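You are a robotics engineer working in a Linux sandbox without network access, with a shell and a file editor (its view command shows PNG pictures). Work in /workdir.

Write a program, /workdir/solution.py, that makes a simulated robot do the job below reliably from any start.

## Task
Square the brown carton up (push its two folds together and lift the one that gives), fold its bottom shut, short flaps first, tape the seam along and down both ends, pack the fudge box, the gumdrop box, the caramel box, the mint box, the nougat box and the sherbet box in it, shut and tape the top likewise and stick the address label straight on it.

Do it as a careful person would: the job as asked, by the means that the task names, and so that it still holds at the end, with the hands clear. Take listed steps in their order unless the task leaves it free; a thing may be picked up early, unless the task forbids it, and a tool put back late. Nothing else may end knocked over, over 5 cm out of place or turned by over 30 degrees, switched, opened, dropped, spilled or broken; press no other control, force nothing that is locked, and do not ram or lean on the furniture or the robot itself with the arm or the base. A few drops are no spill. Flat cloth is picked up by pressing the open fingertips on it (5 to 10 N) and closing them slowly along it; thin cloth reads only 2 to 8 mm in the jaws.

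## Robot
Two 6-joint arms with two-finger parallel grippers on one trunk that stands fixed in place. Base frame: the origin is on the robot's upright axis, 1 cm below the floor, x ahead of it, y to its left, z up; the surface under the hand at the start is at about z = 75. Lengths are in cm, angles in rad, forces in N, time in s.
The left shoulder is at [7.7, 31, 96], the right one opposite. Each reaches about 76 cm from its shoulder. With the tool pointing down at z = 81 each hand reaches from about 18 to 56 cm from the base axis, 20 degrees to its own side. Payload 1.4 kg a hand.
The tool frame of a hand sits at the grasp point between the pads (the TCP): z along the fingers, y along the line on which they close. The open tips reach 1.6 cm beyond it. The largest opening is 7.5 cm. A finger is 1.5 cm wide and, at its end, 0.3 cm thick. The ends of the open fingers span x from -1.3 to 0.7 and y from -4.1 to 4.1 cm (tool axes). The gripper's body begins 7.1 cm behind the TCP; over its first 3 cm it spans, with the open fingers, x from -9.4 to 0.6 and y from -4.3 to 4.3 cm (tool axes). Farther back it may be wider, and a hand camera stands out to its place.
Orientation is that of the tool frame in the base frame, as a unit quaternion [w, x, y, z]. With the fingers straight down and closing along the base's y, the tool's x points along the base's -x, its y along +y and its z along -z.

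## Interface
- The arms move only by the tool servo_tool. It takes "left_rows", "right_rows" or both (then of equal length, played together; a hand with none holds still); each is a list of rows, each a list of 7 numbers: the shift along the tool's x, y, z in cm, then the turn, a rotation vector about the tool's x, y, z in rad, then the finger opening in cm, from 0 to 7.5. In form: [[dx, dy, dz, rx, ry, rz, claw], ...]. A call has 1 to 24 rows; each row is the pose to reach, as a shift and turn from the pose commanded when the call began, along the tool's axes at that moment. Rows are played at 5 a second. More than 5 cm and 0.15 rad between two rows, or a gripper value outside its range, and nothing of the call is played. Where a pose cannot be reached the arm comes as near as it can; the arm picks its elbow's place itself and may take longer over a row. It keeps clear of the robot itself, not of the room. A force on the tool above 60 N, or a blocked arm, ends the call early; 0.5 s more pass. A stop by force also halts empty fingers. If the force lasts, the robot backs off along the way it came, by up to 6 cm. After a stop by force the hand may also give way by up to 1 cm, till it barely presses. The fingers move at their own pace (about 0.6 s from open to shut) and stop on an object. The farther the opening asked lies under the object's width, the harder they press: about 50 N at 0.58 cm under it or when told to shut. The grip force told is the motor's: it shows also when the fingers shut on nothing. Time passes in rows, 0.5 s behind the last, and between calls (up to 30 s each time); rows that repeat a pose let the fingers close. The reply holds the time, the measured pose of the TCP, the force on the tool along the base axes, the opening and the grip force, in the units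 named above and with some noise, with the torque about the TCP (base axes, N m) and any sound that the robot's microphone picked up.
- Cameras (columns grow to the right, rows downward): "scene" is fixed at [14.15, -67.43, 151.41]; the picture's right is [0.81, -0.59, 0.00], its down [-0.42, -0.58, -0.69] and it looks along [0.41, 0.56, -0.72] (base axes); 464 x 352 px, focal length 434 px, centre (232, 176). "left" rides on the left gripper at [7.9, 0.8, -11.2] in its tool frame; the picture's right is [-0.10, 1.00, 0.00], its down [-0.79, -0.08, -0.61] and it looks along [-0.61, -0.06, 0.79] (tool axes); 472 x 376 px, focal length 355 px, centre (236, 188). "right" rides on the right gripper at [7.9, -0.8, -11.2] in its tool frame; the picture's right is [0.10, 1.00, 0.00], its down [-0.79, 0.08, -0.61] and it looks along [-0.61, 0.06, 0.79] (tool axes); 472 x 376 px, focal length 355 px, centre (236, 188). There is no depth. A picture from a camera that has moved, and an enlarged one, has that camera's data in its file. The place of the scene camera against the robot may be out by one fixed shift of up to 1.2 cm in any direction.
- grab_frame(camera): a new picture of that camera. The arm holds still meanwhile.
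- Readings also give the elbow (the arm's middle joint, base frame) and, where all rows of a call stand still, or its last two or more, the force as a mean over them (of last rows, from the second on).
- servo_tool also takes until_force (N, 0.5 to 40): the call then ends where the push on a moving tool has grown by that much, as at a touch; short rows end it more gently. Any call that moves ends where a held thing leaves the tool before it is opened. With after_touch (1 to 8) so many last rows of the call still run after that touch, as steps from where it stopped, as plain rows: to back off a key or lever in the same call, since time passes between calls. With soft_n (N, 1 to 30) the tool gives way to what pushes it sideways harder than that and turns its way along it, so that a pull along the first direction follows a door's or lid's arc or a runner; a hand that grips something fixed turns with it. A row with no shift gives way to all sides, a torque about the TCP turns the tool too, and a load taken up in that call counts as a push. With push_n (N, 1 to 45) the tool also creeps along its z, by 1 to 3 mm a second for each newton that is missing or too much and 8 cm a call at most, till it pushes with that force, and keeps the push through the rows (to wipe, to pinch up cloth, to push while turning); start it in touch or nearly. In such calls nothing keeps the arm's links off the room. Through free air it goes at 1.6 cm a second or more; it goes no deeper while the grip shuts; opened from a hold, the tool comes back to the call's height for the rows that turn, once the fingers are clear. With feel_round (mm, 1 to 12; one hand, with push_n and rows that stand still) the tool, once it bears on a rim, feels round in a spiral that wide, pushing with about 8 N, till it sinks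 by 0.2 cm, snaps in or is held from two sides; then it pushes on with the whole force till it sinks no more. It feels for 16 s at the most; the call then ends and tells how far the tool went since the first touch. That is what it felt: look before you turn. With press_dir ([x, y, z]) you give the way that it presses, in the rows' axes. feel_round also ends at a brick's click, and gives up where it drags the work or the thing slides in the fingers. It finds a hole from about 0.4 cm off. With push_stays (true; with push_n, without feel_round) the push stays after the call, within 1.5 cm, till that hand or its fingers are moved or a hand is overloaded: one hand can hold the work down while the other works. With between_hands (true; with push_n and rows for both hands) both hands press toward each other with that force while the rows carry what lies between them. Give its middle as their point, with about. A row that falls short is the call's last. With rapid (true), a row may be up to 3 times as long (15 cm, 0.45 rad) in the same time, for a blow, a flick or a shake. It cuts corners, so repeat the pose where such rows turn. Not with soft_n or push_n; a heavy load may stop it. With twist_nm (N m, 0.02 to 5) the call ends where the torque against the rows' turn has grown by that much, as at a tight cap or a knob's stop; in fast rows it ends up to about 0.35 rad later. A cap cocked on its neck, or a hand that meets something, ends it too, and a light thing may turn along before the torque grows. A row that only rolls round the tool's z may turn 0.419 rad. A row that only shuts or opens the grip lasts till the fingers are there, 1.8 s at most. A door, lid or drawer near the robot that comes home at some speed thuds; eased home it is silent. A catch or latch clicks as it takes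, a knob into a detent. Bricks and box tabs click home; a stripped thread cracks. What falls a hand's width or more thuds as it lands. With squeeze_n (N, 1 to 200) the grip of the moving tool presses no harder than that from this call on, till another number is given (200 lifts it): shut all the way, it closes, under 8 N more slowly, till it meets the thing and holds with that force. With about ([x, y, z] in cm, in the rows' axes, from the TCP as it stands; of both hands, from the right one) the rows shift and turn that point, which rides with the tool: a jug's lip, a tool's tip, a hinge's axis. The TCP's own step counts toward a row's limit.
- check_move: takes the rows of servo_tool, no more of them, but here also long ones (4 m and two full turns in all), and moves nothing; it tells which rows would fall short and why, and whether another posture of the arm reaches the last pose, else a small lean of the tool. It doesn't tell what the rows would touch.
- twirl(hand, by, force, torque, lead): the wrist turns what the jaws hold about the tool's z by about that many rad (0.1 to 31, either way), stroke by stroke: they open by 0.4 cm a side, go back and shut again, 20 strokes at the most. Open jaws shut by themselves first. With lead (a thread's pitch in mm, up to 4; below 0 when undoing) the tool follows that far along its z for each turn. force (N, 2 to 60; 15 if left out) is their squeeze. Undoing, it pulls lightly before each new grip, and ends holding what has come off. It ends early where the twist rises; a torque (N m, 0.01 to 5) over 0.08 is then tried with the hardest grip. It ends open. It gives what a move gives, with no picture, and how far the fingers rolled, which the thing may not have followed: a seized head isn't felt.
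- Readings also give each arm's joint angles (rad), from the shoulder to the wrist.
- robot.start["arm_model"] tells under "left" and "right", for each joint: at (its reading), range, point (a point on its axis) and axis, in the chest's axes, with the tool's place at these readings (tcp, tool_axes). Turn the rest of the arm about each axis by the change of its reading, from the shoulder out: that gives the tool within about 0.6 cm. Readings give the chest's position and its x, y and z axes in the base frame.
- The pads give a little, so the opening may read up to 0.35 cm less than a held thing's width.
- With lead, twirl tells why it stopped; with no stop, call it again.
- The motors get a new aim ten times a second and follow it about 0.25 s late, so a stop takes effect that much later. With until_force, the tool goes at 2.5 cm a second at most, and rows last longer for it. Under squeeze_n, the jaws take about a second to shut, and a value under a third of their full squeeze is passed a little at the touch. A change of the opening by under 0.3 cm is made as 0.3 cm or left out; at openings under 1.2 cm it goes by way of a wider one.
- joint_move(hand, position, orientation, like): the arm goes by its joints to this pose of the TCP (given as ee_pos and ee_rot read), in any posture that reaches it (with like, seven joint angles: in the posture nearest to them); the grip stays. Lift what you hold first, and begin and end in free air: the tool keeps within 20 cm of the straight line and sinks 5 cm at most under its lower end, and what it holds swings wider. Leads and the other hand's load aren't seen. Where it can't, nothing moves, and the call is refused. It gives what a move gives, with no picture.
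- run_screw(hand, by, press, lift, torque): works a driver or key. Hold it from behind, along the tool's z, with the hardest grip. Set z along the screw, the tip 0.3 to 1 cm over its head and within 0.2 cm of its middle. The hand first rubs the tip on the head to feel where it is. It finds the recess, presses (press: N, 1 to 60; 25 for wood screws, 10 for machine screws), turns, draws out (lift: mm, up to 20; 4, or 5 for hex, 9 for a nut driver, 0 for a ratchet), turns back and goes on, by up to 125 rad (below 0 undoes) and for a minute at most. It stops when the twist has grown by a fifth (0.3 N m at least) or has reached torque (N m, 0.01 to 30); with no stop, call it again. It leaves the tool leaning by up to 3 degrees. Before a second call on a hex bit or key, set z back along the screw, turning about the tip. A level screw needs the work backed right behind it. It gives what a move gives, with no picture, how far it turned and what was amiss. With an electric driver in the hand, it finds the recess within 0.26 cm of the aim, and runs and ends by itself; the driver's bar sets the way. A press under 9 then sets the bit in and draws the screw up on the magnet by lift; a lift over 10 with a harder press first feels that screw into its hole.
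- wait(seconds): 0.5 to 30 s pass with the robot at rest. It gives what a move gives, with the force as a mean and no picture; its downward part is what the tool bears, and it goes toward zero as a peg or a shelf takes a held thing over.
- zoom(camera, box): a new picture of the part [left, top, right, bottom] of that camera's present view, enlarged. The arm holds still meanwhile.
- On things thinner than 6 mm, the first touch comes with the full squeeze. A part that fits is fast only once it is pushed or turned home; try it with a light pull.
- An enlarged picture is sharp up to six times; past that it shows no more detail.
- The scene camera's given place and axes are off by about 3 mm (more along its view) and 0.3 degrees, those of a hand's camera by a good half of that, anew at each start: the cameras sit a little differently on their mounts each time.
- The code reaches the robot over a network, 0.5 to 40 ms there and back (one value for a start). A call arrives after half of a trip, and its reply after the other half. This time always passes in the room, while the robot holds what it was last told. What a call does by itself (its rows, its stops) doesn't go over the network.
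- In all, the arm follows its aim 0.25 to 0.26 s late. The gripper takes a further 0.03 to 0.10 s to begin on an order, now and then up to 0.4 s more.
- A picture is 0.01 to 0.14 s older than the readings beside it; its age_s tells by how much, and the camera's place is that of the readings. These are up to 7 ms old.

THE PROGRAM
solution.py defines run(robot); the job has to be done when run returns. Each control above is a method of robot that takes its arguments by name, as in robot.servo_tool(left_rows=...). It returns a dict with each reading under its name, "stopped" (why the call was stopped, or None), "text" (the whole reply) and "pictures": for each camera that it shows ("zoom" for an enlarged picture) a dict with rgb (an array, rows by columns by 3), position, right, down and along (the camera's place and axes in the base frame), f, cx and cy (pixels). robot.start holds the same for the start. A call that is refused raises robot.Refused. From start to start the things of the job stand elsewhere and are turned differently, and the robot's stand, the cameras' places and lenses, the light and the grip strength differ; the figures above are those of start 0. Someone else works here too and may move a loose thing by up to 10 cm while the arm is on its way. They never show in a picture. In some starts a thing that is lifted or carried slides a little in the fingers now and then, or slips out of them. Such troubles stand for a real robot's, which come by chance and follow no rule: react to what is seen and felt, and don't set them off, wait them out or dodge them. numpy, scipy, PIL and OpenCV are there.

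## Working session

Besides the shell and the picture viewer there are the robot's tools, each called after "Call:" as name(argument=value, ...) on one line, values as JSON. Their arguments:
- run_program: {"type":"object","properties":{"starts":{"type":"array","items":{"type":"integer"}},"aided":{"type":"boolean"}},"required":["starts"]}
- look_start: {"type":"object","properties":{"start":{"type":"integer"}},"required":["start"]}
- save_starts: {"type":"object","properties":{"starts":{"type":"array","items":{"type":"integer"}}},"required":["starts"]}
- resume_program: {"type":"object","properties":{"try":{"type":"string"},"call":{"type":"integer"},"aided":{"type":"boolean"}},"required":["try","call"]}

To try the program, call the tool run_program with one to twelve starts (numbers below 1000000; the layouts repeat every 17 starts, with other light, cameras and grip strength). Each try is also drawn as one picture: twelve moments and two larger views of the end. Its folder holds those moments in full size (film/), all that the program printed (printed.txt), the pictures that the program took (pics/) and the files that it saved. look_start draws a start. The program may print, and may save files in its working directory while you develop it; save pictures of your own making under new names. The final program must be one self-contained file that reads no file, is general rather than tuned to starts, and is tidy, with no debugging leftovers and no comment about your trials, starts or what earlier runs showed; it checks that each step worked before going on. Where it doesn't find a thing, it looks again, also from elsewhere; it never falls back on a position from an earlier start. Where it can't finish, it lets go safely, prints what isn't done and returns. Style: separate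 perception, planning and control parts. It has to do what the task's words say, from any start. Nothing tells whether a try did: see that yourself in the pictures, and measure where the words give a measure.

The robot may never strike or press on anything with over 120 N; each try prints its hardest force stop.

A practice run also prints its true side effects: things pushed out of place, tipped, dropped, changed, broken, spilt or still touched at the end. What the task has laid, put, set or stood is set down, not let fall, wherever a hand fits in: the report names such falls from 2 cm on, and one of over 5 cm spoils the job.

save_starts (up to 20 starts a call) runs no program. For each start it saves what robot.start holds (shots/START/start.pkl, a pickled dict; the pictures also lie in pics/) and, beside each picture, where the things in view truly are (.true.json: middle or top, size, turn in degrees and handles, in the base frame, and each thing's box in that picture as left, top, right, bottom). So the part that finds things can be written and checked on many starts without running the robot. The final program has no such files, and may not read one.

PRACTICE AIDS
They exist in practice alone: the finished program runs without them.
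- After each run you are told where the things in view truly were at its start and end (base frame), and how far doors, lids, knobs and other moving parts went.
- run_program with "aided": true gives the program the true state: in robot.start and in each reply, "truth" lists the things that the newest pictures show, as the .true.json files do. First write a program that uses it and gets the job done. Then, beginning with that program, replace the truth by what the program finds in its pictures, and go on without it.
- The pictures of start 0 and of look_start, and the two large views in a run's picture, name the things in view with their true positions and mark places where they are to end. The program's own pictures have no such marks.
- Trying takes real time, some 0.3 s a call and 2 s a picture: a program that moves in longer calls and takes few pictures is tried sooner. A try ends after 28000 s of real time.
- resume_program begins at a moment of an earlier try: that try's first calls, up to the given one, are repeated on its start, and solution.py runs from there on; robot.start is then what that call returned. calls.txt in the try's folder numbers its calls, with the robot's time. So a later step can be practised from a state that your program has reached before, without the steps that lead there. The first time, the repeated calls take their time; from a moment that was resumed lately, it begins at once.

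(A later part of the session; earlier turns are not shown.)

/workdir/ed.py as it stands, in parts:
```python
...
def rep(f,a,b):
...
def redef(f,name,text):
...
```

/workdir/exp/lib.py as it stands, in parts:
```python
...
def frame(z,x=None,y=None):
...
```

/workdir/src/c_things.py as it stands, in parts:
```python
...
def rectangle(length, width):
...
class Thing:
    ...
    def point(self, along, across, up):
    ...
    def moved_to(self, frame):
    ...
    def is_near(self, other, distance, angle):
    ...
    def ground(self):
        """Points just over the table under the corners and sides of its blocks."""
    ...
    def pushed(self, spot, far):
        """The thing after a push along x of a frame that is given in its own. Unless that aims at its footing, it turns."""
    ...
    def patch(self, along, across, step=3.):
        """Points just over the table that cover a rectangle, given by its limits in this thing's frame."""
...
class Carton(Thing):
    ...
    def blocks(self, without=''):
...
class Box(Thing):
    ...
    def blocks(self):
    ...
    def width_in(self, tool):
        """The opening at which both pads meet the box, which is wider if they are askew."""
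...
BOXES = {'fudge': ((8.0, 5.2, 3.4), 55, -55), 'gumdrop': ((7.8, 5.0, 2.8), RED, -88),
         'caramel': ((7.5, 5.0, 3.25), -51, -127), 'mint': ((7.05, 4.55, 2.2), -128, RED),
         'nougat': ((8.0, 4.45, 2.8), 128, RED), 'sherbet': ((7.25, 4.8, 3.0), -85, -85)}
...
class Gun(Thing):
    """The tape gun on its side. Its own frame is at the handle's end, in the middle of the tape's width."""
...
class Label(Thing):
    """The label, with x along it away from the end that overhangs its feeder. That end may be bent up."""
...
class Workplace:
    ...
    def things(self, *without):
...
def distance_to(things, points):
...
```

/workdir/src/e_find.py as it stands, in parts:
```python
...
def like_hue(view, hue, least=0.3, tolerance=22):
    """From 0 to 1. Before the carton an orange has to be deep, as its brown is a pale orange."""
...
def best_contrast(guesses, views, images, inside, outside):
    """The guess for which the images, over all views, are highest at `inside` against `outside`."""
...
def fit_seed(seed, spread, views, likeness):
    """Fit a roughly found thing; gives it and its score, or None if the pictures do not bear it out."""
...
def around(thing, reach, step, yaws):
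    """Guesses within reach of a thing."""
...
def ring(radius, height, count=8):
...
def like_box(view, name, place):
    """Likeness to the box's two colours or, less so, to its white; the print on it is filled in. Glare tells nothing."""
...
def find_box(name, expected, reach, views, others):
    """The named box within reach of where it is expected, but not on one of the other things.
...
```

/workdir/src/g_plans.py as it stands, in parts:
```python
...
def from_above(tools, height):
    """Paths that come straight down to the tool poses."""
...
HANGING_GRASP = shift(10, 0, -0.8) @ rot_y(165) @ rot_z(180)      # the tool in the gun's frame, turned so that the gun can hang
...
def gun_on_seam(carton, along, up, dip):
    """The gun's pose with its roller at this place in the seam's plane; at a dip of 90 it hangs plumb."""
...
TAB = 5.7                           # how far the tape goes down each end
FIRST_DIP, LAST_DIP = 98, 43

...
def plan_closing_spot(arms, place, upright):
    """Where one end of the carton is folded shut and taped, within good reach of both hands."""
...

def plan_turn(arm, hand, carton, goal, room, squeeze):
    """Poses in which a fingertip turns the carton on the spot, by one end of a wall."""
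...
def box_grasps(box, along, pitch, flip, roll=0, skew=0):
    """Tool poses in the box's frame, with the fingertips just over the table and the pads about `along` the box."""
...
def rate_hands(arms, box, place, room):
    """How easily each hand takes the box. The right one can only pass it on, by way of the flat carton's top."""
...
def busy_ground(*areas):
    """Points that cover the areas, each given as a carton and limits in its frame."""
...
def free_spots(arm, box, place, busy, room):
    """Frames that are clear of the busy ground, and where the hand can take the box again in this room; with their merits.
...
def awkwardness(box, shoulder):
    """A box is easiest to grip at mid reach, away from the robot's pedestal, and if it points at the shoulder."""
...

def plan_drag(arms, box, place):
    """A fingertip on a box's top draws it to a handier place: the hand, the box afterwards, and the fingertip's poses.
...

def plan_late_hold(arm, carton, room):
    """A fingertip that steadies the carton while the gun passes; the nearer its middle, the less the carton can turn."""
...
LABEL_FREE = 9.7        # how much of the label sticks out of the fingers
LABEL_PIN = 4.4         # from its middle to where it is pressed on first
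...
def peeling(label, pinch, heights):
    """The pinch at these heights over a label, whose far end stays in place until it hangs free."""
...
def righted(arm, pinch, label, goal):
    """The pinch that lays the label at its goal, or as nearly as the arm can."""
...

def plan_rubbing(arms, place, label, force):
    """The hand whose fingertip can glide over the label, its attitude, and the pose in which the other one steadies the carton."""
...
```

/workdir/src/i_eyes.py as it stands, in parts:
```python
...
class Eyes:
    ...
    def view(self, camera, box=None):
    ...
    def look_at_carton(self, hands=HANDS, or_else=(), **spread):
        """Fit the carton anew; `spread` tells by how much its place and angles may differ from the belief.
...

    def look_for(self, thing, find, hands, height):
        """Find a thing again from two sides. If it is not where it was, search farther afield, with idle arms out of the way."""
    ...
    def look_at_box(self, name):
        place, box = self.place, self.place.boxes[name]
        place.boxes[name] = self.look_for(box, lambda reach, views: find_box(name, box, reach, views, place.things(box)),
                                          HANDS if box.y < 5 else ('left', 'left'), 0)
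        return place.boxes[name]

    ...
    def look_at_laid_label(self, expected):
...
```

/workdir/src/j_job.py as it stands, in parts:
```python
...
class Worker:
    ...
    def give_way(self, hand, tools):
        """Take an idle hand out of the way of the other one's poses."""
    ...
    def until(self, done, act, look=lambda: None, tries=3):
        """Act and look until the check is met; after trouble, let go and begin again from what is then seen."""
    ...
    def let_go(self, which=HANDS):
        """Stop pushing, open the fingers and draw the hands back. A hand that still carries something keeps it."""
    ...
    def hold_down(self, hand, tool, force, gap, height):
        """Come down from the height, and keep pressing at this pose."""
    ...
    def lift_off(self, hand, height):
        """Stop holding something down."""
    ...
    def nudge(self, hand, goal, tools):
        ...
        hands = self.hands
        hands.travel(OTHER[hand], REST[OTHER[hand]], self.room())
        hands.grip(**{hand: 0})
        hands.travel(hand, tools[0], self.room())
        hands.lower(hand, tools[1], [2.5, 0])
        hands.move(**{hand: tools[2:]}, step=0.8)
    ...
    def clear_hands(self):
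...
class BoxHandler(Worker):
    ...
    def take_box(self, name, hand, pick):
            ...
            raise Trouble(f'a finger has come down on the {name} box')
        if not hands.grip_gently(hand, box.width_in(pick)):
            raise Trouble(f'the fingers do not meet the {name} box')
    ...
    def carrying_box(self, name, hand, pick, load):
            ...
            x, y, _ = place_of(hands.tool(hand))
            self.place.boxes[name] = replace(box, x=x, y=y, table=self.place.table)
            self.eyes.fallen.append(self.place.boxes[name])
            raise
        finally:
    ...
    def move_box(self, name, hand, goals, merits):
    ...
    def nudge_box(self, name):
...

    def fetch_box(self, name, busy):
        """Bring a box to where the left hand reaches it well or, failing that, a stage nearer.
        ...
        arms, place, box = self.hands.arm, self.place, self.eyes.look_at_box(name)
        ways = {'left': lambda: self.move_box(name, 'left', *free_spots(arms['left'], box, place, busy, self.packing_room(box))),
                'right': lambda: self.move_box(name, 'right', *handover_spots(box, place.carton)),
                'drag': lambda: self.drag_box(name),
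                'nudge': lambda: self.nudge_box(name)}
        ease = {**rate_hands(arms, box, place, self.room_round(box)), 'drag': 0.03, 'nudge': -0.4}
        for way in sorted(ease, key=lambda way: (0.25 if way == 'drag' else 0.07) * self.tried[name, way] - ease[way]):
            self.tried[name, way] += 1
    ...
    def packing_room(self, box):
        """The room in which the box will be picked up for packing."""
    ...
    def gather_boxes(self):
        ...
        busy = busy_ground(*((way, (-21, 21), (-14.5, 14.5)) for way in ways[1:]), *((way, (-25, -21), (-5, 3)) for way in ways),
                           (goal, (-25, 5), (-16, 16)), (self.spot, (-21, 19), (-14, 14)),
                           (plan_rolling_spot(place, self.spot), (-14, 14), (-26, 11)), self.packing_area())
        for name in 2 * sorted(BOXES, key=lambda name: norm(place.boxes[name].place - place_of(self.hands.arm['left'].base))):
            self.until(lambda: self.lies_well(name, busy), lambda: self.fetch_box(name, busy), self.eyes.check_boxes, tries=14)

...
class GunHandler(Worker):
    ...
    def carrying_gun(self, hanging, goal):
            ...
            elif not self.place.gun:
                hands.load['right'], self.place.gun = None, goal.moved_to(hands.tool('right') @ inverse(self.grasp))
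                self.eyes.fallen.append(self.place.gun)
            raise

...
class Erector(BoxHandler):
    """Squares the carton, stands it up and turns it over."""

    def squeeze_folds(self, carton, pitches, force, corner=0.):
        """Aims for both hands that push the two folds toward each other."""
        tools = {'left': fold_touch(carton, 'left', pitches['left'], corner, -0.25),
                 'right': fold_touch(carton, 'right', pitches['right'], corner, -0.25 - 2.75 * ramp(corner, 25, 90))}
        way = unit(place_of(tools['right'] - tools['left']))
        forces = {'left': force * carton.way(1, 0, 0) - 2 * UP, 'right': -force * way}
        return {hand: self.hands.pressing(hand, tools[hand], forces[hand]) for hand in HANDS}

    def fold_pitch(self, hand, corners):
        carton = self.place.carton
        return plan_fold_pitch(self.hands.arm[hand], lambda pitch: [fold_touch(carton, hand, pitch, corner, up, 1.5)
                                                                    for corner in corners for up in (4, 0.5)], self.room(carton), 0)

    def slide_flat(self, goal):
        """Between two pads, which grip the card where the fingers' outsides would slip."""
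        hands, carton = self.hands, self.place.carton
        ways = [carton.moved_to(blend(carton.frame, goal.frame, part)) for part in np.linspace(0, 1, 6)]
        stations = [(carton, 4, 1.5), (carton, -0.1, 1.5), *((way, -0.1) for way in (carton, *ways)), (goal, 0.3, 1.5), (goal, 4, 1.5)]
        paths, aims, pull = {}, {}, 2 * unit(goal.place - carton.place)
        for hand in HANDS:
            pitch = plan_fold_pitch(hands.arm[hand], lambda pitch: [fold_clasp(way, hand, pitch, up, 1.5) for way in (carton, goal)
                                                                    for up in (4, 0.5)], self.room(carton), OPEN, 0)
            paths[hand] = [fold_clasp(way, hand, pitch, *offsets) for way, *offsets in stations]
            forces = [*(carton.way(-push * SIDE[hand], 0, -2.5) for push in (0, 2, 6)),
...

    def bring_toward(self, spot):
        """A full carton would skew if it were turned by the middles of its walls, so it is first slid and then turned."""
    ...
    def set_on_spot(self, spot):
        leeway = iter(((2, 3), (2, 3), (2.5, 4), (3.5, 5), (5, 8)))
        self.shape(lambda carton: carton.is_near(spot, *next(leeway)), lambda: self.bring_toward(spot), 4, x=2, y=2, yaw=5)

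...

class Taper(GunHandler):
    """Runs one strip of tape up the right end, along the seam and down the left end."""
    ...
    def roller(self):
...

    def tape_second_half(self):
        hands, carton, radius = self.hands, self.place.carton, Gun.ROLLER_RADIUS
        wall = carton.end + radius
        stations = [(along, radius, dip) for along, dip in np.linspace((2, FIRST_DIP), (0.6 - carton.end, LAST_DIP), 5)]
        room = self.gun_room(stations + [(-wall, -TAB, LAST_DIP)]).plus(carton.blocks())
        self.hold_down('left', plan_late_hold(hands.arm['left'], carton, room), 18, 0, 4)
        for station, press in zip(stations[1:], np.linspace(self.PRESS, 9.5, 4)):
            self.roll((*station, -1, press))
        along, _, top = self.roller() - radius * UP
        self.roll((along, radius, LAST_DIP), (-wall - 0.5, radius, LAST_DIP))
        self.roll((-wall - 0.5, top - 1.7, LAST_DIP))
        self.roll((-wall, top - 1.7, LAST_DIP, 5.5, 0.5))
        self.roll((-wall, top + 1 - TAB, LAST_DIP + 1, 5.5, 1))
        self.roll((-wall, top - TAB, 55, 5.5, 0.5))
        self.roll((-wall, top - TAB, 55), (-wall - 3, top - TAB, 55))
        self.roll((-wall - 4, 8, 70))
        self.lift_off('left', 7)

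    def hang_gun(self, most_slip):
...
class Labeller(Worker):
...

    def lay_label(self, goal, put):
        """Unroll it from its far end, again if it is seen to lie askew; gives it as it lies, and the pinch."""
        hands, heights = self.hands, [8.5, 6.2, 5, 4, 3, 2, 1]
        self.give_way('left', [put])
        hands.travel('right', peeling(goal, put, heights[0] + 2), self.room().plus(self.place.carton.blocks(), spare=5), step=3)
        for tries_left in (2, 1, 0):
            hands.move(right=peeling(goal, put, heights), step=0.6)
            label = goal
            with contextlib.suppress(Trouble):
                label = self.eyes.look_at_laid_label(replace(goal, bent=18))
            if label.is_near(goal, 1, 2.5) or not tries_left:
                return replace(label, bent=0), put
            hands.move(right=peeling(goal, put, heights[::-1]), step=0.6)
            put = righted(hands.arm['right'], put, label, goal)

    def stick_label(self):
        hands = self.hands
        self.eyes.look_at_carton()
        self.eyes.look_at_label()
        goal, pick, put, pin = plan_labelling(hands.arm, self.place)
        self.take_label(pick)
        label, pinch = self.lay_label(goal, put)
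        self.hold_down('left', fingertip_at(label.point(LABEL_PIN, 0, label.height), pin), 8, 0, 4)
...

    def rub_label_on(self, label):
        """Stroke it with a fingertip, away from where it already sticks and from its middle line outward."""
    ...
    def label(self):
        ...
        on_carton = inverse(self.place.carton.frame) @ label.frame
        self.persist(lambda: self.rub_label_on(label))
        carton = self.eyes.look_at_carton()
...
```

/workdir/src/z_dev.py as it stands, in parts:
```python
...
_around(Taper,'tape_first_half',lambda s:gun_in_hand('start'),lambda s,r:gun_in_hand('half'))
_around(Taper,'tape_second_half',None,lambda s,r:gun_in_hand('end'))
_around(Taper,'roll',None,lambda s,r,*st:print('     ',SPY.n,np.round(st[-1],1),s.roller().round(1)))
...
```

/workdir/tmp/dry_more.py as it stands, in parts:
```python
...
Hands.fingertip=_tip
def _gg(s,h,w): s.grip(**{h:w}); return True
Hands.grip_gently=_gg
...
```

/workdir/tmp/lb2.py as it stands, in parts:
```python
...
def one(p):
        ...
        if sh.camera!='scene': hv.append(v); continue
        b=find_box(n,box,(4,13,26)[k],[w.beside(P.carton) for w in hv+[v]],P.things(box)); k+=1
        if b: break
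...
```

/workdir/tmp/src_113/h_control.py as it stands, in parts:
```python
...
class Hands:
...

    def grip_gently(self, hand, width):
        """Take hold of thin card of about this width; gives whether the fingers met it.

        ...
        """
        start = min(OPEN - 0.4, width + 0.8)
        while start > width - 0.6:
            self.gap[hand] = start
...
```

```bash
cd /workdir && export PYTHONPATH=$PYTHONPATH:.:tmp OMP_NUM_THREADS=1 OPENBLAS_NUM_THREADS=1 && grep -n "tip_glide\|grip_gently\|self.shape(" src/*.py | cut -c1-110 && python - <<'E'
from ed import *
# label
redef('g_','plan_rubbing','''def plan_dabbing(arms, place, label, force):
    """The hand whose fingertip can press all over the label, and its attitude."""
    corners = label.face @ pose(rectangle(label.LENGTH, label.WIDTH))
    for hand in HANDS:
        with contextlib.suppress(NoWay):
            return hand, plan_touch(arms[hand], [*corners, *shift(z=4) @ corners], room_of(place), -force * UP)[0]
    raise NoWay('there is no way to press the label on')
''')
redef('j_','rub_label_on','''    def press_label_on(self, label):
        """Dab it all over, away from where it already sticks and from its middle line outward; strokes would drag the carton."""
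        hands = self.hands
        hand, tool = plan_dabbing(hands.arm, self.place, label, self.DAB)
        self.clear_hands()
        hands.grip(**{hand: 0})
        hands.travel(hand, fingertip_at(label.point(LABEL_PIN, 0, label.height + 4), tool), self.room())
        for across, way in zip((0, 1.1, 2.2, 3.2, -1.1, -2.2, -3.2), itertools.cycle((1, -1))):
            tools = fingertip_at(label.point(way * np.linspace(5.1, -5.1, 10), across, label.height), tool)
            above, pressed = shift(z=2) @ tools, hands.pressing(hand, tools, -self.DAB * UP)
            hands.move(**{hand: np.stack([above, pressed, pressed, pressed, above], 1)}, step=1.3)
        hands.draw_back(hand, 4, UP)
''')
rep('j_','    RUB = 7\n','    DAB = 8\n')
rep('j_','self.rub_label_on(label)','self.press_label_on(label)')
redef('j_','lay_label','''    def lay_label(self, goal, put):
        """Unroll it from its far end; gives it as it lies, and the pinch.

        It is looked at just before its middle touches and sticks, and laid anew if it is askew.
        """
        hands, tilt = self.hands, np.degrees(np.arccos(abs(put[2, 1])))
        touching = (LABEL_FREE - Label.LENGTH / 2) * sin(tilt)
        heights = [8.5, *np.linspace(6.2, touching + 0.8, 5)]
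        self.give_way('left', [put])
        hands.travel('right', peeling(goal, put, heights[0] + 2), self.room().plus(self.place.carton.blocks(), spare=5), step=3)
        for tries_left in (3, 2, 1, 0):
            hands.move(right=peeling(goal, put, heights), step=0.6)
            label = goal
            with contextlib.suppress(Trouble):
                label = self.eyes.look_at_laid_label(replace(goal, height=goal.height + 0.5, bent=tilt))
            if label.is_near(goal, 1, 2.5) or not tries_left:
                break
            hands.move(right=peeling(goal, put, heights[::-1]), step=0.6)
            put = righted(hands.arm['right'], put, label, goal)
        hands.move(right=peeling(goal, put, 1), step=0.6)
        return goal.moved_to(label.frame), put
''')
# gentle grip
rep('h_','''    def grip_gently(self, hand, width):
        """Take hold of thin card of about this width; gives whether the fingers met it.''','''    def grip_gently(self, hand, *widths):
        """Take hold of thin card whose width is in about this range; gives whether the fingers met it.''')
rep('h_','min(OPEN - 0.4, width + 0.8)','min(OPEN - 0.4, max(widths) + 0.8)')
rep('h_','while start > width - 0.6:','while start > min(widths) - 0.6:')
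rep('j_','hands.grip_gently(hand, box.width_in(pick)):','hands.grip_gently(hand, box.width_in(pick), np.median(box.size)):')
# tow
redef('g_','plan_drag','''def sliding_ways(arms, box, place):
    """Free, straight ways over the table that bring a box to a handier place, the best first; each is a list of stages."""
    shoulder, limits = place_of(arms['left'].base), np.outer(box.size[:2], (-0.5, 0.5))
    heading, far = grid(np.arange(0, 360, 10), np.arange(3, 28, 3))
    stages = [replace(box, x=box.x + part * far * cos(heading), y=box.y + part * far * sin(heading)) for part in np.linspace(0, 1, 9)]
    first, *spaces = (distance_to(place.things(box), stage.patch(*limits)).min(1) for stage in stages)
    gain = awkwardness(box, shoulder) - awkwardness(stages[-1], shoulder)
    usable = np.flatnonzero((np.min(spaces, 0) > np.minimum(first, 1.2)) & (gain > 2))
    for index in usable[np.argsort(-(gain + 2 * np.minimum(spaces[-1], 3))[usable])]:
        yield [box.moved_to(stage.frame[index]) for stage in stages[::2]]


def plan_drag(arms, box, place):
    """A fingertip on a box's top draws it to a handier place: the hand, the box afterwards, and the fingertip's poses.

    The first pose is above the box, and so is the last.
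    """
    room = room_of(place, box)
    for way in sliding_ways(arms, box, place):
        tops = [pose(stage.point(0, 0, box.size[2])) for stage in way]
        frames, rooms = [shift(z=4) @ tops[0], *tops, shift(z=4) @ tops[-1]], [room.plus(stage.blocks()) for stage in (box, *way, way[-1])]
        for hand in HANDS:
            with contextlib.suppress(NoWay):
                return hand, way[-1], plan_touch(arms[hand], frames, rooms, -UP)
    raise NoWay('there is no way to draw the box nearer')


def plan_tow(arms, box, place):
    """The same for fingers that catch a box by its end, too askew to lift it."""
    (length, width, _), room = box.size, room_of(place, box)
    along, pitch, flip, skew = grid(np.linspace(-1, 1, 11) * (length / 2 - 0.6), np.arange(-78, 79, 6), [0, 180], np.arange(-42, 43, 6))
    slack = np.minimum(length / 2 + 0.3 - np.abs(along) - width / 2 * np.abs(sin(skew)) / cos(skew),
                       OPEN * cos(skew) - width - np.abs(sin(skew)) - 0.5)
    grasps, merits = box_grasps(box, along, pitch, flip, 0, skew)[slack > 0], 0.3 * np.minimum(slack[slack > 0], 1.5)
    for hand in HANDS:
        comfort = merits + rate_paths(arms[hand], from_above(box.frame @ grasps, 4), room.plus(grasped=box.blocks()), OPEN, 0)
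        usable = np.isfinite(comfort)
        for way in sliding_ways(arms, box, place) if usable.any() else ():
            frames = [stage.frame for stage in way]
            paths = np.array([shift(z=4) @ frames[0], *frames, shift(z=4) @ frames[-1]]) @ grasps[usable, None]
            with contextlib.suppress(NoWay):
                return hand, way[-1], paths[best_of(comfort[usable] + rate_paths(arms[hand], paths, room, OPEN, 0), 'tow the box')]
    raise NoWay('there is no way to tow the box nearer')
''')
rep('j_','''    def fetch_box(self, name, busy):''','''    def tow_box(self, name):
        hands, box = self.hands, self.place.boxes[name]
        hand, goal, (hover, pick, *tools, clear) = plan_tow(hands.arm, box, self.place)
        self.hover_alone(hand, hover, OPEN)
        if hands.lower(hand, pick, [3.6, 0]) > 1.3 or not hands.grip_gently(hand, box.width_in(pick), box.size[1]):
            raise Trouble(f'the fingers do not catch the {name} box')
        hands.move(**{hand: tools}, step=0.8)
        self.place.boxes[name] = goal
        hands.grip(**{hand: OPEN})
        hands.move(**{hand: clear})

    def park_box(self, name, busy):
        box = self.place.boxes[name]
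        self.move_box(name, 'left', *free_spots(self.hands.arm['left'], box, self.place, busy, self.packing_room(box)))

    def fetch_box(self, name, busy):''')
rep('j_','''lambda: self.move_box(name, 'left', *free_spots(arms['left'], box, place, busy, self.packing_room(box))),''','''lambda: self.park_box(name, busy),''')
rep('j_','''                'nudge': lambda: self.nudge_box(name)}''','''                'tow': lambda: self.tow_box(name),
                'nudge': lambda: self.nudge_box(name)}''')
rep('j_',"'drag': 0.03, 'nudge': -0.4}","'drag': 0.03, 'tow': -0.3, 'nudge': -0.4}")
rep('j_',"(0.25 if way == 'drag' else 0.07)","(0.35 if way == 'drag' else 0.07)")
rep('j_','''        hands.travel(OTHER[hand], REST[OTHER[hand]], self.room())
        hands.grip(**{hand: 0})
        hands.travel(hand, hover, self.room())
''','''        self.hover_alone(hand, hover, 0)
''')
rep('j_','''        hands.travel(OTHER[hand], REST[OTHER[hand]], self.room())
        hands.grip(**{hand: OPEN})
        hands.travel(hand, shift(z=6) @ pick, self.room())
''','''        self.hover_alone(hand, shift(z=6) @ pick, OPEN)
''')
redef('j_','nudge','''    def hover_alone(self, hand, tool, gap):
        """Bring one hand to this pose and opening, with the other one out of the way."""
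        hands = self.hands
        hands.travel(OTHER[hand], REST[OTHER[hand]], self.room())
        hands.grip(**{hand: gap})
        hands.travel(hand, tool, self.room())

    def nudge(self, hand, goal, tools):
        """Push a thing to its goal, as planned; gives that goal."""
        self.hover_alone(hand, tools[0], 0)
        self.hands.lower(hand, tools[1], [2.5, 0])
        self.hands.move(**{hand: tools[2:]}, step=0.8)
        return goal
''')
rep('j_',"self.eyes.check_boxes, tries=14)","self.eyes.check_boxes, tries=20)")
rep('j_',"(goal, (-25, 5), (-16, 16)), (self.spot,","(goal, (-25, 5), (-16, 16)), (goal, (-31, -25), (-6, 6)), (self.spot,")
# shape with make_room
redef('j_','shape','')
rep('j_','''    """Squares the carton, stands it up and turns it over."""
''','''    """Squares the carton, stands it up and turns it over."""

    def shape(self, done, act, tries=3, **spread):
        """Work on the carton until it is seen to meet the check; `spread` tells which of its measures may turn out otherwise."""
        def attempt():
            try:
                act()
            except NoWay:
                self.let_go()
                self.make_room()
                raise

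        seen = [self.place.carton]
        self.until(lambda: done(self.place.carton), attempt,
                   lambda: seen.append(self.eyes.look_at_carton(or_else=seen[-1:], **spread)), tries)

    def make_room(self):
        """Take the boxes that lie close to the carton farther off, as far as that can be done."""
        carton = self.place.carton
        for name, box in list(self.place.boxes.items()):
            if distance_to([carton], box.ground()).min() < 9:
                with contextlib.suppress(NoWay):
                    self.eyes.look_at_box(name)
                    self.park_box(name, busy_ground((carton, (-28, 28), (-21, 21)), (self.spot, (-25, 19), (-14, 14)), self.packing_area()))
''')
rep('j_','class Taper(GunHandler):','class Taper(GunHandler, Erector):')
# shove
rep('g_','def plan_turn(','''def plan_shove(arm, carton, goal, room):
    """Poses in which the open fingers push the carton along by its left end; the first and last are clear of it."""
    pitch, flip = grid(np.arange(25, 76, 5), [0, 180])
    ways = carton, carton, goal, goal
    paths = np.stack([fingertip_at(way.point(-way.end - out, 0, 4.5), way.frame @ rot_y(180 - pitch) @ rot_z(flip))
                      for way, out in zip(ways, (3, 0.3, 0.3, 3))], 1)
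    return paths[best_of(rate_paths(arm, paths, [room.plus(way.blocks()) for way in ways], OPEN, 4), 'push the carton along')]


def plan_turn(''')
redef('j_','bring_toward','''    def shove(self, ahead):
        hands, carton = self.hands, self.place.carton
        goal = carton.moved_to(carton.frame @ shift(ahead))
        hover, _, end, clear = plan_shove(hands.arm['left'], carton, goal, self.room(carton))
        self.hover_alone('left', hover, OPEN)
        hands.move(left=end, step=0.7)
        self.place.carton = goal
        hands.move(left=pose(place_of(end - hands.tool('left')) * [1, 1, 0]) @ end, step=0.7)
        hands.move(left=clear, step=1.2)

    def bring_toward(self, spot):
        """A full carton would skew if it were turned by the middles of its walls, so it is first slid and then turned.

        Lengthwise it may slip between the fingertips, so that way it is rather pushed.
        """
        carton = self.place.carton
        ahead, across, _ = apply(inverse(carton.frame), spot.place)
        with contextlib.suppress(NoWay):
            if carton.is_near(spot, 2, 90):
                return self.shift_standing(plan_turn, replace(carton, yaw=spot.yaw), 1)
            if carton.contents:
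                spot = replace(spot, yaw=carton.yaw)
                if ahead > max(2, abs(across)):
                    return self.shove(ahead)
        return self.shift_standing(plan_slide, spot, 9 if carton.contents else 6)
''')
rep('j_','''((2, 3), (2, 3), (2.5, 4), (3.5, 5), (5, 8)))''','''((2, 3), (2, 3), (2.5, 4), (2.5, 4), (3.5, 5), (8, 15)))''')
rep('j_','lambda: self.bring_toward(spot), 4, x=2','lambda: self.bring_toward(spot), 5, x=2')
# fallen boxes
redef('e_','find_box','''def find_box(name, expected, reach, views, others, fallen=False):
    """The named box within reach of where it is expected. Only one that has fallen may lie on other boxes.

    It is taken to lie flat on the table unless something else fits clearly better.
    """
    size, hue, _ = BOXES[name]
    guesses = around(expected, reach, 1, [0])
    free = distance_to([thing for thing in others if not (fallen and isinstance(thing, Box))], guesses.place + UP) > 1.2
    if not free.any():
        return None
    guesses = replace(guesses, x=guesses.x[free], y=guesses.y[free], yaw=expected.yaw)
    seed, contrast = best_contrast(guesses, views, [like_hue(view, hue) for view in views],
                                   np.vstack([ring(1.3, 2), ring(2.6, 1.5)]), ring(6.5, 2, 16))
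    if contrast < 0.1:
        return None
    spread = dict(x=1.2, y=1.2, yaw=50, scale=0.02 if fallen else 0.05)
    lies = [(replace(seed, scale=expected.scale if fallen else 1., shape=tuple(shape)), spread, weight)
            for shape, weight in zip(np.take(size, [(0, 1, 2), (0, 2, 1), (1, 2, 0)]), (1, 0.83, 0.8))]
    if fallen and distance_to(others, seed.place + UP) < 4:
        lies.append((replace(lies[0][0], table=seed.table + 2.5), dict(spread, table=0.8), 0.95))
    fits = [fit_seed(box, leeway, views, lambda view: like_box(view, name, seed.place)) for box, leeway, _ in lies]
    return fits[np.argmax([score * weight for (_, score), (_, _, weight) in zip(fits, lies)])][0]
''')
rep('i_','''        place.boxes[name] = self.look_for(box, lambda reach, views: find_box(name, box, reach, views, place.things(box)),
                                          HANDS if box.y < 5 else ('left', 'left'), 0)''','''        place.boxes[name] = self.look_for(box, lambda reach, views: find_box(name, box, reach, views, place.things(box), box in self.fallen),
                                          HANDS if box.y < 5 else ('left', 'left'), 0)''')
E
grep -n "tip_glide" src/*.py; cat tmp/lb2.py; grep -n "^BOXES" -A8 src/c_things.py
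```

```text
src/b_arm.py:47:def tip_glide(attitude, way):
src/g_plans.py:246:    most, quality = (60, tip_grip) if hand == 'left' else (0, tip_glide)
src/g_plans.py:524:    strokes = plan_touch(arms[hand], corners, room, -force * UP, tip_glide)
src/h_control.py:139:    def grip_gently(self, hand, width):
src/j_job.py:126:        if not hands.grip_gently(hand, box.width_in(pick)):
src/j_job.py:452:        self.shape(lambda carton: carton.is_near(goal, 2.5, 7), lambda: self.slide_flat(goal)
src/j_job.py:453:        self.shape(lambda carton: carton.corner > 28, self.unfold, corner=15, y=3)
src/j_job.py:454:        self.shape(lambda carton: carton.corner > 84, self.overbend, corner=10, y=3)
src/j_job.py:486:        self.shape(lambda carton: not carton.lying, lambda: self.tip_upright(self.spot), x=3,
src/j_job.py:489:        self.shape(lambda carton: not carton.lying, lambda: self.tip_upright(self.packing_spo
src/j_job.py:529:        self.shape(lambda carton: carton.is_near(spot, *next(leeway)), lambda: self.bring_tow
src/j_job.py:582:        self.shape(lambda carton: getattr(carton, name) < limit, attempt, **{name: 6})
src/j_job.py:599:        self.shape(lambda carton: getattr(carton, name) > self.CREASED, attempt, **{name: 15}
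src/j_job.py:656:            self.shape(lambda carton: abs(carton.corner - 90) < 2 and carton.is_near(self.spo
src/j_job.py:666:        self.shape(lambda carton: min(carton.L, carton.R) > 80, self.shut_short_flaps, 4, L=1
src/j_job.py:689:        self.shape(lambda carton: carton.L > 75 and self.hands.holding_down['right'], self.sh
src/j_job.py:714:            self.shape(lambda carton: getattr(carton, name) > self.CREASED and carton.is_near
src/j_job.py:718:        self.shape(lambda carton: getattr(carton, name) > self.FOLDED, attempt, **{'F': 6, na
src/j_job.py:844:        self.shape(lambda carton: min(carton.N, carton.F) > 70 and self.eyes.look_at_tape(),
src/b_arm.py:47:def tip_glide(attitude, way):
src/g_plans.py:255:    most, quality = (60, tip_grip) if hand == 'left' else (0, tip_glide)
"""replay box looks with the present code; prints the bad ones: lb2.py RUN.."""
from S import *
import S,glob,sys
from multiprocessing import Pool
def one(p):
    d=restore(p)
    if d['name']!='look_at_box': return
    n=d['a'][0]; t=d['truth'].get(n+' box')
    if not t or t['tilt']>5 or t['centre'][2]<70: return
    P=d['before']; box=P.boxes[n]; shots=d['shots']; k=0; b=None; hv=[]; sc=[]
    fs=S.fit_seed
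    def f(*a):
        r=fs(*a); sc.append(round(float(r[1]),2)); return r
    S.fit_seed=f
    for sh in shots:
        v=d['cal'].view(sh)
        if sh.camera!='scene': hv.append(v); continue
        b=find_box(n,box,(4,13,26)[k],[w.beside(P.carton) for w in hv+[v]],P.things(box)); k+=1
        if b: break
    S.fit_seed=fs
    if b is None: return p,n,None,sc
    return p,n,np.r_[apply(inverse(b.middle)@d['G'],t['centre']),wrap(b.yaw-t['yaw']-90,180),b.size[0]/t['size'][1]-1,b.size[2]/t['size'][2]-1],sc,b.place[:2].round(),len(hv)
if __name__=='__main__':
    R=[r for r in Pool(2).map(one,sorted(sum((glob.glob(f'runs/{a}*/look*.pkl') for a in sys.argv[1:]),[]))) if r]
    E=np.array([r[2] for r in R if r[2] is not None]); print(len(R),'looks; rms',np.sqrt((E**2).mean(0)).round(2),'median',np.median(np.abs(E),0).round(2))
    for r in R:
        if r[2] is None or (np.abs(r[2])>[.7,.6,.5,7,.1,.15]).any(): print(r[0][5:-4],r[1],None if r[2] is None else r[2].round(1),*r[3:])
170:BOXES = {'fudge': ((8.0, 5.2, 3.4), 55, -55), 'gumdrop': ((7.8, 5.0, 2.8), RED, -88),
171-         'caramel': ((7.5, 5.0, 3.25), -51, -127), 'mint': ((7.05, 4.55, 2.2), -128, RED),
172-         'nougat': ((8.0, 4.45, 2.8), 128, RED), 'sherbet': ((7.25, 4.8, 3.0), -85, -85)}
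173-PLAINEST_FIRST = ('fudge', 'nougat', 'sherbet', 'caramel', 'mint', 'gumdrop')   # whose hue is on no other box
174-
175-
176-@dataclass(frozen=True)
177-class Gun(Thing):
178-    """The tape gun on its side. Its own frame is at the handle's end, in the middle of the tape's width."""
```

```bash
cd /workdir && export PYTHONPATH=$PYTHONPATH:.:tmp OMP_NUM_THREADS=1 OPENBLAS_NUM_THREADS=1 && python - <<'E'
from ed import *
rep('i_','''        place, box = self.place, self.place.boxes[name]
        place.boxes[name] = self.look_for(''','''        place, box = self.place, self.place.boxes[name]
        if box.table > place.table + 1.5:
            box = self.lose(replace(box, table=place.table))
        place.boxes[name] = self.look_for(''')
rep('i_','''    def look_for(self''','''    def lose(self, guess):
        """Note that where a thing has fallen is only a guess; gives that guess."""
        self.fallen.append(guess)
        return guess

    def look_for(self''')
rep('j_','''            self.place.boxes[name] = replace(box, x=x, y=y, table=self.place.table)
            self.eyes.fallen.append(self.place.boxes[name])
''','''            self.place.boxes[name] = self.eyes.lose(replace(box, x=x, y=y, table=self.place.table))
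''')
rep('j_','''                hands.load['right'], self.place.gun = None, goal.moved_to(hands.tool('right') @ inverse(self.grasp))
                self.eyes.fallen.append(self.place.gun)
''','''                hands.load['right'], self.place.gun = None, self.eyes.lose(goal.moved_to(hands.tool('right') @ inverse(self.grasp)))
''')
E
cat > tmp/lb3.py <<'E'
"""replay the looks for fallen boxes"""
from S import *
import S,glob,sys,re
from multiprocessing import Pool
def one(p):
    d=restore(p)
    if d['name']!='look_at_box': return
    n=d['a'][0]; t=d['truth'].get(n+' box'); P=d['before']; box=P.boxes[n]; k=1; b=None; hv=[]; sc=[]
    fs=S.fit_seed
    def f(*a):
        r=fs(*a); sc.append(round(float(r[1]))); return r
    S.fit_seed=f
    for sh in d['shots']:
        v=d['cal'].view(sh)
        if sh.camera!='scene': hv.append(v); continue
        b=find_box(n,box,(4,13,26,26)[k],[w.beside(P.carton) for w in hv+[v]],P.things(box),True); k+=1
        if b: break
    S.fit_seed=fs
    if b is None or not t: return p[5:-4],n,None,t and t['tilt'],sc
    return p[5:-4],n,np.r_[apply(inverse(b.middle)@d['G'],t['centre']),wrap(b.yaw-t['yaw']-90,180),b.table-P.table].round(1),b.size.round(1),t['tilt'],sc
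ps=[]
for d in sorted(sum((glob.glob(f'runs/{a}_*') for a in sys.argv[1:]),[])):
    looks=sorted(glob.glob(d+'/look*.pkl'))
    for m in re.finditer(r'\[(\d+)\] stopped.*left the tool',open(d+'/log.txt').read()):
        ps+=[l for l in looks if 0<int(l[-8:-4])-int(m[1])<22][:1]
for r in Pool(2).map(one,sorted(set(ps))):
    if r: print(*r)
E
python tmp/lb3.py 108 112 113
```

```text
108_start106/look0255 nougat [-0.1 -1.  -0.1 -0.3  0. ] [8.3 4.6 2.9] 0 [78, 73, 0]
108_start119/look0130 fudge [-0.   0.2 -0.  -0.6  0. ] [8.1 5.3 3.4] 0 [157, 119, 74]
108_start119/look0868 nougat [ 0.8  0.2 -0.   0.7  0. ] [8.2 4.5 2.9] 0 [143, 111, 74]
108_start120/look0217 nougat [-0.2  0.1  0.1 -0.7  0. ] [8.  4.5 2.8] 0 [122, 105, 62, 118]
108_start120/look0876 nougat [0.2 0.2 0.1 0.  0. ] [8.1 4.5 2.8] 0 [144, 117, 0]
108_start126/look0265 nougat [ 0.  -0.3  0.1  1.1  0. ] [8.2 4.5 2.9] 0 [139, 107, 61]
108_start126/look0734 gumdrop [ 0.4 -0.1  0.  -0.3  0. ] [8.1 5.2 2.9] 0 [97, 66, 52]
108_start132/look0169 caramel [-0.2  0.1 -0.   0.1  0. ] [7.1 4.7 3.1] 0 [138, 98, 69]
108_start132/look0758 gumdrop [-0.4  0.1 -0.1 -1.4  0. ] [7.6 4.9 2.7] 0 [103, 84, 47]
108_start132/look0799 gumdrop [-0.1  0.3 -0.1 -0.3  0. ] [7.6 4.9 2.7] 0 [106, 99, 0]
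112_start124/look0128 fudge [ 0.2 -0.3  0.1  2.4  0. ] [8.2 5.3 3.5] 0 [117, 95, 0]
112_start126/look0152 fudge [0.  0.2 0.1 0.5 0. ] [8.2 5.3 3.5] 0 [150, 103, 53]
112_start126/look0197 fudge [ 0.1  0.3  0.1 -0.1  0. ] [8.2 5.3 3.5] 0 [92, 64, 41]
112_start126/look0271 caramel [0.3 0.1 0.  1.6 0. ] [7.7 5.2 3.3] 0 [159, 106, 0]
112_start126/look0345 nougat [ 0.  -0.2  0.1  1.6  0. ] [8.2 4.6 2.9] 0 [145, 109, 0]
112_start126/look0428 mint [-0.1 -0.2  0.1  0.4  0. ] [7.2 4.6 2.2] 0 [110, 68, 37]
112_start133/look0266 nougat [-0.3 -0.   0.1  0.6  0. ] [7.4 4.1 2.6] 180 [130, 83, 0]
112_start133/look0488 sherbet None None [109, 86, 60]
112_start136/look0659 fudge [-2.1  0.   0.6 -1.5  0. ] [8.5 5.5 3.6] 0 [0, 0, 0, 3, 0, 0]
112_start138/look0787 nougat [-0.3 -0.   0.1  2.8  0. ] [7.7 4.3 2.7] 0 [96, 73, 0]
112_start140/look0315 caramel [-0.2 -0.   0.  -1.5  0. ] [7.7 5.1 3.3] 0 [153, 121, 65]
112_start140/look0954 fudge [ 0.5  0.1  0.  -0.5  0. ] [8.5 5.5 3.6] 0 [113, 93, 78]
113_start120/look0205 caramel [ 0.1 -0.1  0.1 -0.2  0. ] [7.6 5.1 3.3] 0 [141, 113, 80]
113_start120/look0255 nougat [ 0.2 -0.1  0.1 -0.9  0. ] [8.  4.5 2.8] 0 [133, 107, 0, 126]
113_start120/look0362 sherbet [-0.3 -0.2  0.  -1.4  3.2] [7.7 5.1 3.2] 4 [0, 90, 84, 134]
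113_start120/look0931 gumdrop [-0.2 -0.2  0.  -0.5  0. ] [8.1 5.2 2.9] 0 [79, 51, 0]
113_start120/look1006 gumdrop [-0.  -0.   0.1 -0.1  0. ] [8.  5.2 2.9] 0 [129, 98, 0]
113_start130/look0362 caramel [-0.1  0.  -0.  -2.5  0. ] [7.  4.6 3. ] 0 [86, 73, 0]
113_start133/look0274 nougat [-0.2 -0.1  0.1  1.5  0. ] [7.5 4.2 2.6] 180 [123, 82, 0]
113_start140/look0134 fudge [-0.1  0.3  1.1 -1.2  0. ] [8.8 5.7 3.7] 34 [134, 117, 77, 132]
113_start142/look0182 fudge [ 0.1 -0.4  0.   0.5  0. ] [7.3 4.8 3.1] 0 [121, 77, 0]
113_start142/look1015 mint [ 0.4  0.3 -0.   0.4  0. ] [6.5 4.2 2. ] 0 [76, 58, 40]
113_start145/look0285 mint [-0.1 -0.1  0.1  0.1  0. ] [7.2 4.6 2.2] 0 [130, 83, 0]
113_start146/look0334 nougat [-0.3 -0.2 -0.1 -0.6  0. ] [8.3 4.6 2.9] 0 [96, 95, 42]
```

```bash
cd /workdir && export PYTHONPATH=$PYTHONPATH:.:tmp OMP_NUM_THREADS=1 OPENBLAS_NUM_THREADS=1 && sed -i 's/def _gg(s,h,w):/def _gg(s,h,w,*a):/' tmp/dry_more.py && cat > tmp/tw.py <<'E'
from S import *
from g2 import workplace
import time
J=restore('runs/113_start133/fail.pkl'); arms=J.hands.arm
for L,P in [('fail',J.place)]+[(L,workplace(L)) for L in (0,1,9,14)]:
    P=P[0] if isinstance(P,tuple) else P
    for n,b in P.boxes.items():
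        r=rate_hands(arms,b,P,room_of(P,b))
        if max(r.values())<0.03:
            t=time.time()
            try:
                h,g,p=plan_tow(arms,b,P); l=inverse(b.frame)@p[1]; o=(h,(g.place-b.place).round(0)[:2],'along %.1f skew %.0f pitch %.0f'%(l[0,3],np.degrees(np.arccos(abs(l[1,1]))),np.degrees(np.arccos(-l[2,2]))))
            except NoWay: o=None
            print(L,n,b.place[:2].round(0),round(max(r.values()),2),o,'%.1fs'%(time.time()-t))
E
python tmp/tw.py; ./build; time python dry.py 2>&1 | cut -c1-200
```

```text
fail sherbet [74. 10.] -0.13 ('left', array([-25.,   9.]), 'along 2.8 skew 0 pitch 54') 0.0s
0 nougat [74. -3.] -1.0 None 0.0s
1 nougat [66. -2.] -0.38 ('right', array([0., 6.]), 'along 2.6 skew 24 pitch 48') 0.1s
1 sherbet [74. 10.] -1.0 None 0.0s
9 mint [72. 11.] -0.5 ('left', array([-3., 15.]), 'along -0.4 skew 36 pitch 54') 0.1s
14 nougat [68. 15.] -1.0 ('left', array([-8., 13.]), 'along 1.7 skew 36 pitch 54') 0.0s
14 sherbet [72.  2.] -1.0 None 0.0s
0 (45,-16,-48) 24s real
1 (45,-17,-48) 23s real
2 (40,-6,-42) 26s real
3 (42,-6,-41) 24s real
4 (42,-6,-41) 23s real
5 (42,-6,-42) 22s real
6 (42,-6,-40) 22s real
7 (42,-6,-40) 21s real; ~there is no way to bring the label onto the carton; FAILED stick the label on NoWay('there is no way to bring the label onto the carton') plan_labelling:549 < stick_label:942 
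8 (42,-6,-40) 23s real
9 (45,-11,-41) 21s real
10 (45,-12,-47) 21s real
11 (40,-6,-43) 42s real; FAILED make room for the carton Trouble('it did not work in several tries') until:43 < gather_boxes:225 < one:39
12 (42,-6,-41) 23s real
13 (42,-6,-41) 22s real
14 (45,-8,-43) 19s real
15 (41,-6,-42) 20s real
16 (43,-6,-39) 19s real
real	3m18.601s
user	5m59.072s
sys	0m27.204s
```

```bash
cd /workdir && export PYTHONPATH=$PYTHONPATH:.:tmp OMP_NUM_THREADS=1 OPENBLAS_NUM_THREADS=1 && cat dry.py; cat > tmp/t1.py <<'E'
from S import *
import S
from g2 import workplace
arms={h:Arm(h) for h in HANDS}
for L in range(17):
    P=workplace(L); P=P[0] if isinstance(P,tuple) else P; o=[]
    for dip in (46,43):
        S.LAST_DIP=dip
        for up in (False,True):
            s=plan_closing_spot(arms,P,up); o.append('(%.0f,%.1f,%.0f)'%(s.x,s.y,s.yaw))
    print(L,*o,'label %.0f %.0f %.0f'%(P.label.x,P.label.y,P.label.yaw))
E
python tmp/t1.py
```

```text
"""kinematic dry run with perfect perception: dry.py [layouts] (from=step)"""
from tmp.g2 import *
import S, traceback
from fake import Fake
from multiprocessing import Pool
S.lag=S.dbg=S.tc=S.tips=lambda *a,**k:""; OUT=[]; S.print=lambda *a,**k:OUT.append(' '.join(map(str,a))) if str(a[0]).startswith(('Trying','!')) else None
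class V:
    def __init__(s,F): s.frame=F
Eyes.view=lambda s,cam,box=None:V(s.hands.tool(cam)@hand_camera(cam))
Eyes.still_there=lambda *a:True
def lac(s,hands=HANDS,**k):
    c=s.place.carton; v=[]
    for h in hands:
        if not s.hands.busy(h) and s.hands.load[h] is None: v+=s.glance(h,c.faces().reshape(-1,3).mean(0),(36,52),v) or OUT.append('noview') or []
    return c
Eyes.look_at_carton=lac; Eyes.look_at_rolled_carton=lambda s,c:None
def lf(s,thing,find,hands,height):
    v=[]
    for h in hands: v+=s.glance(h,thing.faces().reshape(-1,3).mean(0),np.add((18,30),height),v,steepness=30) or s.glance(h,thing.faces().reshape(-1,3).mean(0),np.add((28,45),height),v,steepness=30)
    if not v: OUT.append('noview '+type(thing).__name__)
    return thing
Eyes.look_for=lf
Eyes.close_up=lambda *a:None
S.find_laid_label=lambda e,v:e if len(v)>1 else OUT.append('noview laid') or e
S.tape_depths=lambda c,v:np.ones(1) if len(v)>2 else OUT.append('noview tape') or np.ones(1)
exec(open('/workdir/tmp/dry_more.py').read())
_op=Hands.opening
def opening(s,h):
    fr=sys._getframe(1); n=fr.f_code.co_name
    return fr.f_locals['box'].size[1] if 'box' in fr.f_locals else 2.1 if 'gun' in n else .3 if n=='pinch' else _op(s,h)
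Hands.opening=opening
def one(n):
    del OUT[:]; R=Fake(n%17); J=S.JOB=Job(R); P=workplace(n); M=[m for m in sorted(glob.glob('/workdir/runs/*/mark0.pkl')) if int(m.split('start')[1].split('/')[0])%17==n and m.split('/')[3]>'074']
    if M: K=restore(M[-1])[0]; P=K.place; J.hands.arm=K.hands.arm; OUT.append('real')
    J.place.__dict__.update(P.__dict__); J.eyes.overview=V(pose(R.start['pictures']['scene']['position'])); J.dev={}; t0=time.time(); what=''
    try:
        for h in HANDS: J.hands.travel(h,REST[h],Room(84))
        J.eyes.survey=lambda:None
        for i,(what,step) in enumerate(J.steps()): step()
    except Exception as e: OUT.append(f'FAILED {what} {e!r} '+' < '.join(f'{f.name}:{f.lineno}' for f in traceback.extract_tb(e.__traceback__)[::-1][:5])); J.hands.robot=None; del J.eyes.survey; J.eyes.overview=None; save(f'tmp/dry/fail{n}.pkl',J)
    return f'{n} {f(J.spot) if J.spot else ""} {time.time()-t0:.0f}s '+'; '.join(dict.fromkeys(OUT)).replace('Trying again: ','~')
if __name__=='__main__':
    for o in Pool(2).imap(one,[int(a) for a in sys.argv[1:]] or range(17)): print(o,flush=True)
0 (45,-12.5,-46) (46,-6.5,-37) (45,-12.5,-46) (46,-6.5,-37) label 63 -41 -4
1 (44,-11.0,-42) (45,-8.0,-39) (44,-11.0,-42) (46,-8.0,-39) label 61 -41 -5
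2 (40,-5.0,-41) (45,-3.5,-36) (40,-5.0,-41) (46,-3.5,-35) label 54 -30 -4
3 (42,-6.5,-40) (44,-11.0,-42) (42,-6.5,-40) (45,-12.5,-42) label 70 -22 -14
4 (42,-6.5,-40) (45,-6.5,-38) (42,-6.5,-40) (46,-6.5,-37) label 57 -46 -2
5 (42,-6.5,-40) (46,-6.5,-37) (42,-6.5,-40) (47,-6.5,-37) label 59 -38 6
6 (42,-6.5,-40) (46,-6.5,-37) (42,-6.5,-40) (46,-9.5,-40) label 64 -36 -23
7 (40,-8.0,-43) (40,-8.0,-43) (40,-8.0,-43) (44,-20.0,-48) label 49 -45 -4
8 (41,-6.5,-41) (44,-8.0,-40) (41,-6.5,-41) (45,-11.0,-41) label 58 -51 -42
9 (45,-9.5,-42) (46,-6.5,-37) (45,-9.5,-42) (47,-6.5,-37) label 70 -36 -1
10 (45,-12.5,-46) (46,-6.5,-37) (45,-12.5,-46) (46,-6.5,-37) label 70 -51 21
11 (41,-6.5,-41) (45,-8.0,-39) (41,-6.5,-41) (45,-20.0,-47) label 46 -48 -4
12 (42,-6.5,-40) (45,-8.0,-39) (42,-6.5,-40) (45,-20.0,-47) label 48 -52 -6
13 (42,-6.5,-40) (46,-6.5,-37) (42,-6.5,-40) (47,-6.5,-37) label 56 -41 -5
14 (45,-9.5,-44) (48,-11.0,-39) (45,-9.5,-44) (48,-11.0,-39) label 68 -38 3
15 (41,-6.5,-41) (45,-3.5,-36) (41,-6.5,-41) (45,-5.0,-37) label 60 -27 15
16 (42,-6.5,-40) (46,-6.5,-37) (42,-6.5,-40) (47,-6.5,-37) label 65 -45 24
```

```bash
cd /workdir && export PYTHONPATH=$PYTHONPATH:.:tmp OMP_NUM_THREADS=1 OPENBLAS_NUM_THREADS=1 && python - <<'E'
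from ed import *
rep('g_','FIRST_DIP, LAST_DIP = 98, 43','FIRST_DIP, LAST_DIP, CUTTING_DIP = 98, 46, 55')
rep('g_','def plan_late_hold(','''def plan_last_dip(arm, carton, grasp, room):
    """As flat as the arm can lead the gun down the left end, so that its blade does not cut early."""
    dips = LAST_DIP - np.arange(5)
    paths = gun_on_seam(carton, -carton.end - Gun.ROLLER_RADIUS, carton.top + np.array([3, 1 - TAB]), dips[:, None]) @ grasp
    return dips[rate_paths(arm, paths, room, 2.2, 0) > 0.02].min(initial=LAST_DIP)


def plan_late_hold(''')
redef('j_','tape_second_half','''    def tape_second_half(self):
        hands, carton, radius = self.hands, self.place.carton, Gun.ROLLER_RADIUS
        wall, dip = carton.end + radius, plan_last_dip(hands.arm['right'], carton, self.grasp, self.room())
        stations = np.linspace((2, radius, FIRST_DIP), (0.6 - carton.end, radius, LAST_DIP), 5)
        room = self.gun_room([*stations, (-wall, -TAB, dip)]).plus(carton.blocks())
        self.hold_down('left', plan_late_hold(hands.arm['left'], carton, room), 18, 0, 4)
        for station, press in zip(stations[1:], np.linspace(self.PRESS, 9.5, 4)):
            self.roll((*station, -1, press))
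        along, _, top = self.roller() - radius * UP
        self.roll((along, radius, LAST_DIP), (-wall - 0.5, radius, LAST_DIP))
        self.roll((-wall - 0.5, top - 1.7, dip))
        self.roll((-wall, top - 1.7, dip, 5.5, 0.5))
        self.roll((-wall, top + 1 - TAB, dip + 1, 5.5, 1))
        self.roll((-wall, top - TAB, CUTTING_DIP, 5.5, 0.5))
        self.roll((-wall, top - TAB, CUTTING_DIP), (-wall - 3, top - TAB, CUTTING_DIP))
        self.roll((-wall - 4, 8, 70))
        self.lift_off('left', 7)
''')
E
cat > tmp/t1.py <<'E'
from S import *
import S
from g2 import workplace
arms={h:Arm(h) for h in HANDS}
for L in range(17):
    P=workplace(L); P=P[0] if isinstance(P,tuple) else P; o=[]
    for up in (False,True):
        s=plan_closing_spot(arms,P,up); o.append('(%.0f,%.1f,%.0f) %d'%(s.x,s.y,s.yaw,plan_last_dip(arms['right'],s,HANGING_GRASP,Room(P.table))))
    print(L,*o,end=' | ')
J=restore('tmp/dry/fail11.pkl'); print(J.tried); print({n:(b.place[:2].round(0),round(b.yaw)) for n,b in J.place.boxes.items()}); print(J.place.edges,J.place.board)
E
python tmp/t1.py
```

```text
0 (45,-12.5,-46) 42 (46,-6.5,-37) 42 | 1 (44,-11.0,-42) 42 (45,-8.0,-39) 42 | 2 (40,-5.0,-41) 42 (45,-3.5,-36) 42 | 3 (42,-6.5,-40) 42 (44,-11.0,-42) 42 | 4 (42,-6.5,-40) 42 (45,-6.5,-38) 42 | 5 (42,-6.5,-40) 42 (46,-6.5,-37) 42 | 6 (42,-6.5,-40) 42 (46,-6.5,-37) 42 | 7 (40,-8.0,-43) 42 (40,-8.0,-43) 42 | 8 (41,-6.5,-41) 42 (44,-8.0,-40) 42 | 9 (45,-9.5,-42) 42 (46,-6.5,-37) 42 | 10 (45,-12.5,-46) 42 (46,-6.5,-37) 42 | 11 (41,-6.5,-41) 42 (45,-8.0,-39) 42 | 12 (42,-6.5,-40) 42 (45,-8.0,-39) 42 | 13 (42,-6.5,-40) 42 (46,-6.5,-37) 42 | 14 (45,-9.5,-44) 42 (48,-11.0,-39) 42 | 15 (41,-6.5,-41) 42 (45,-3.5,-36) 42 | 16 (42,-6.5,-40) 42 (46,-6.5,-37) 42 | Counter({('gumdrop', 'nudge'): 18, ('fudge',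 'drag'): 1, ('gumdrop', 'drag'): 1, ('gumdrop', 'right'): 1, ('fudge', 'left'): 0, ('gumdrop', 'left'): 0, ('gumdrop', 'tow'): 0})
{'fudge': (array([46., 35.]), 6), 'nougat': (array([56., 18.]), 25), 'sherbet': (array([56., -4.]), -51), 'caramel': (array([ 51., -20.]), 0), 'mint': (array([56.,  6.]), -70), 'gumdrop': (array([39.,  8.]), 140)}
[Thing(x=np.float64(39.20705230780748), y=np.float64(17.553032788882373), table=np.float64(74.34875247632321), yaw=np.float64(80.0), scale=1.0), Thing(x=np.float64(39.20705230780749), y=np.float64(-87.44696721111772), table=np.float64(74.34875247632321), yaw=np.float64(-96.00000000000001), scale=1.0), Thing(x=np.float64(16.20705230780748), y=np.float64(-20.146967211117616), table=np.float64(74.34875247632321), yaw=np.float64(178.0), scale=1.0)] Board(x=np.float64(63.40705230780746), y=np.float64(-14.14696721111762), table=np.float64(74.34875247632321), yaw=np.float64(356.0), scale=1.0)
```

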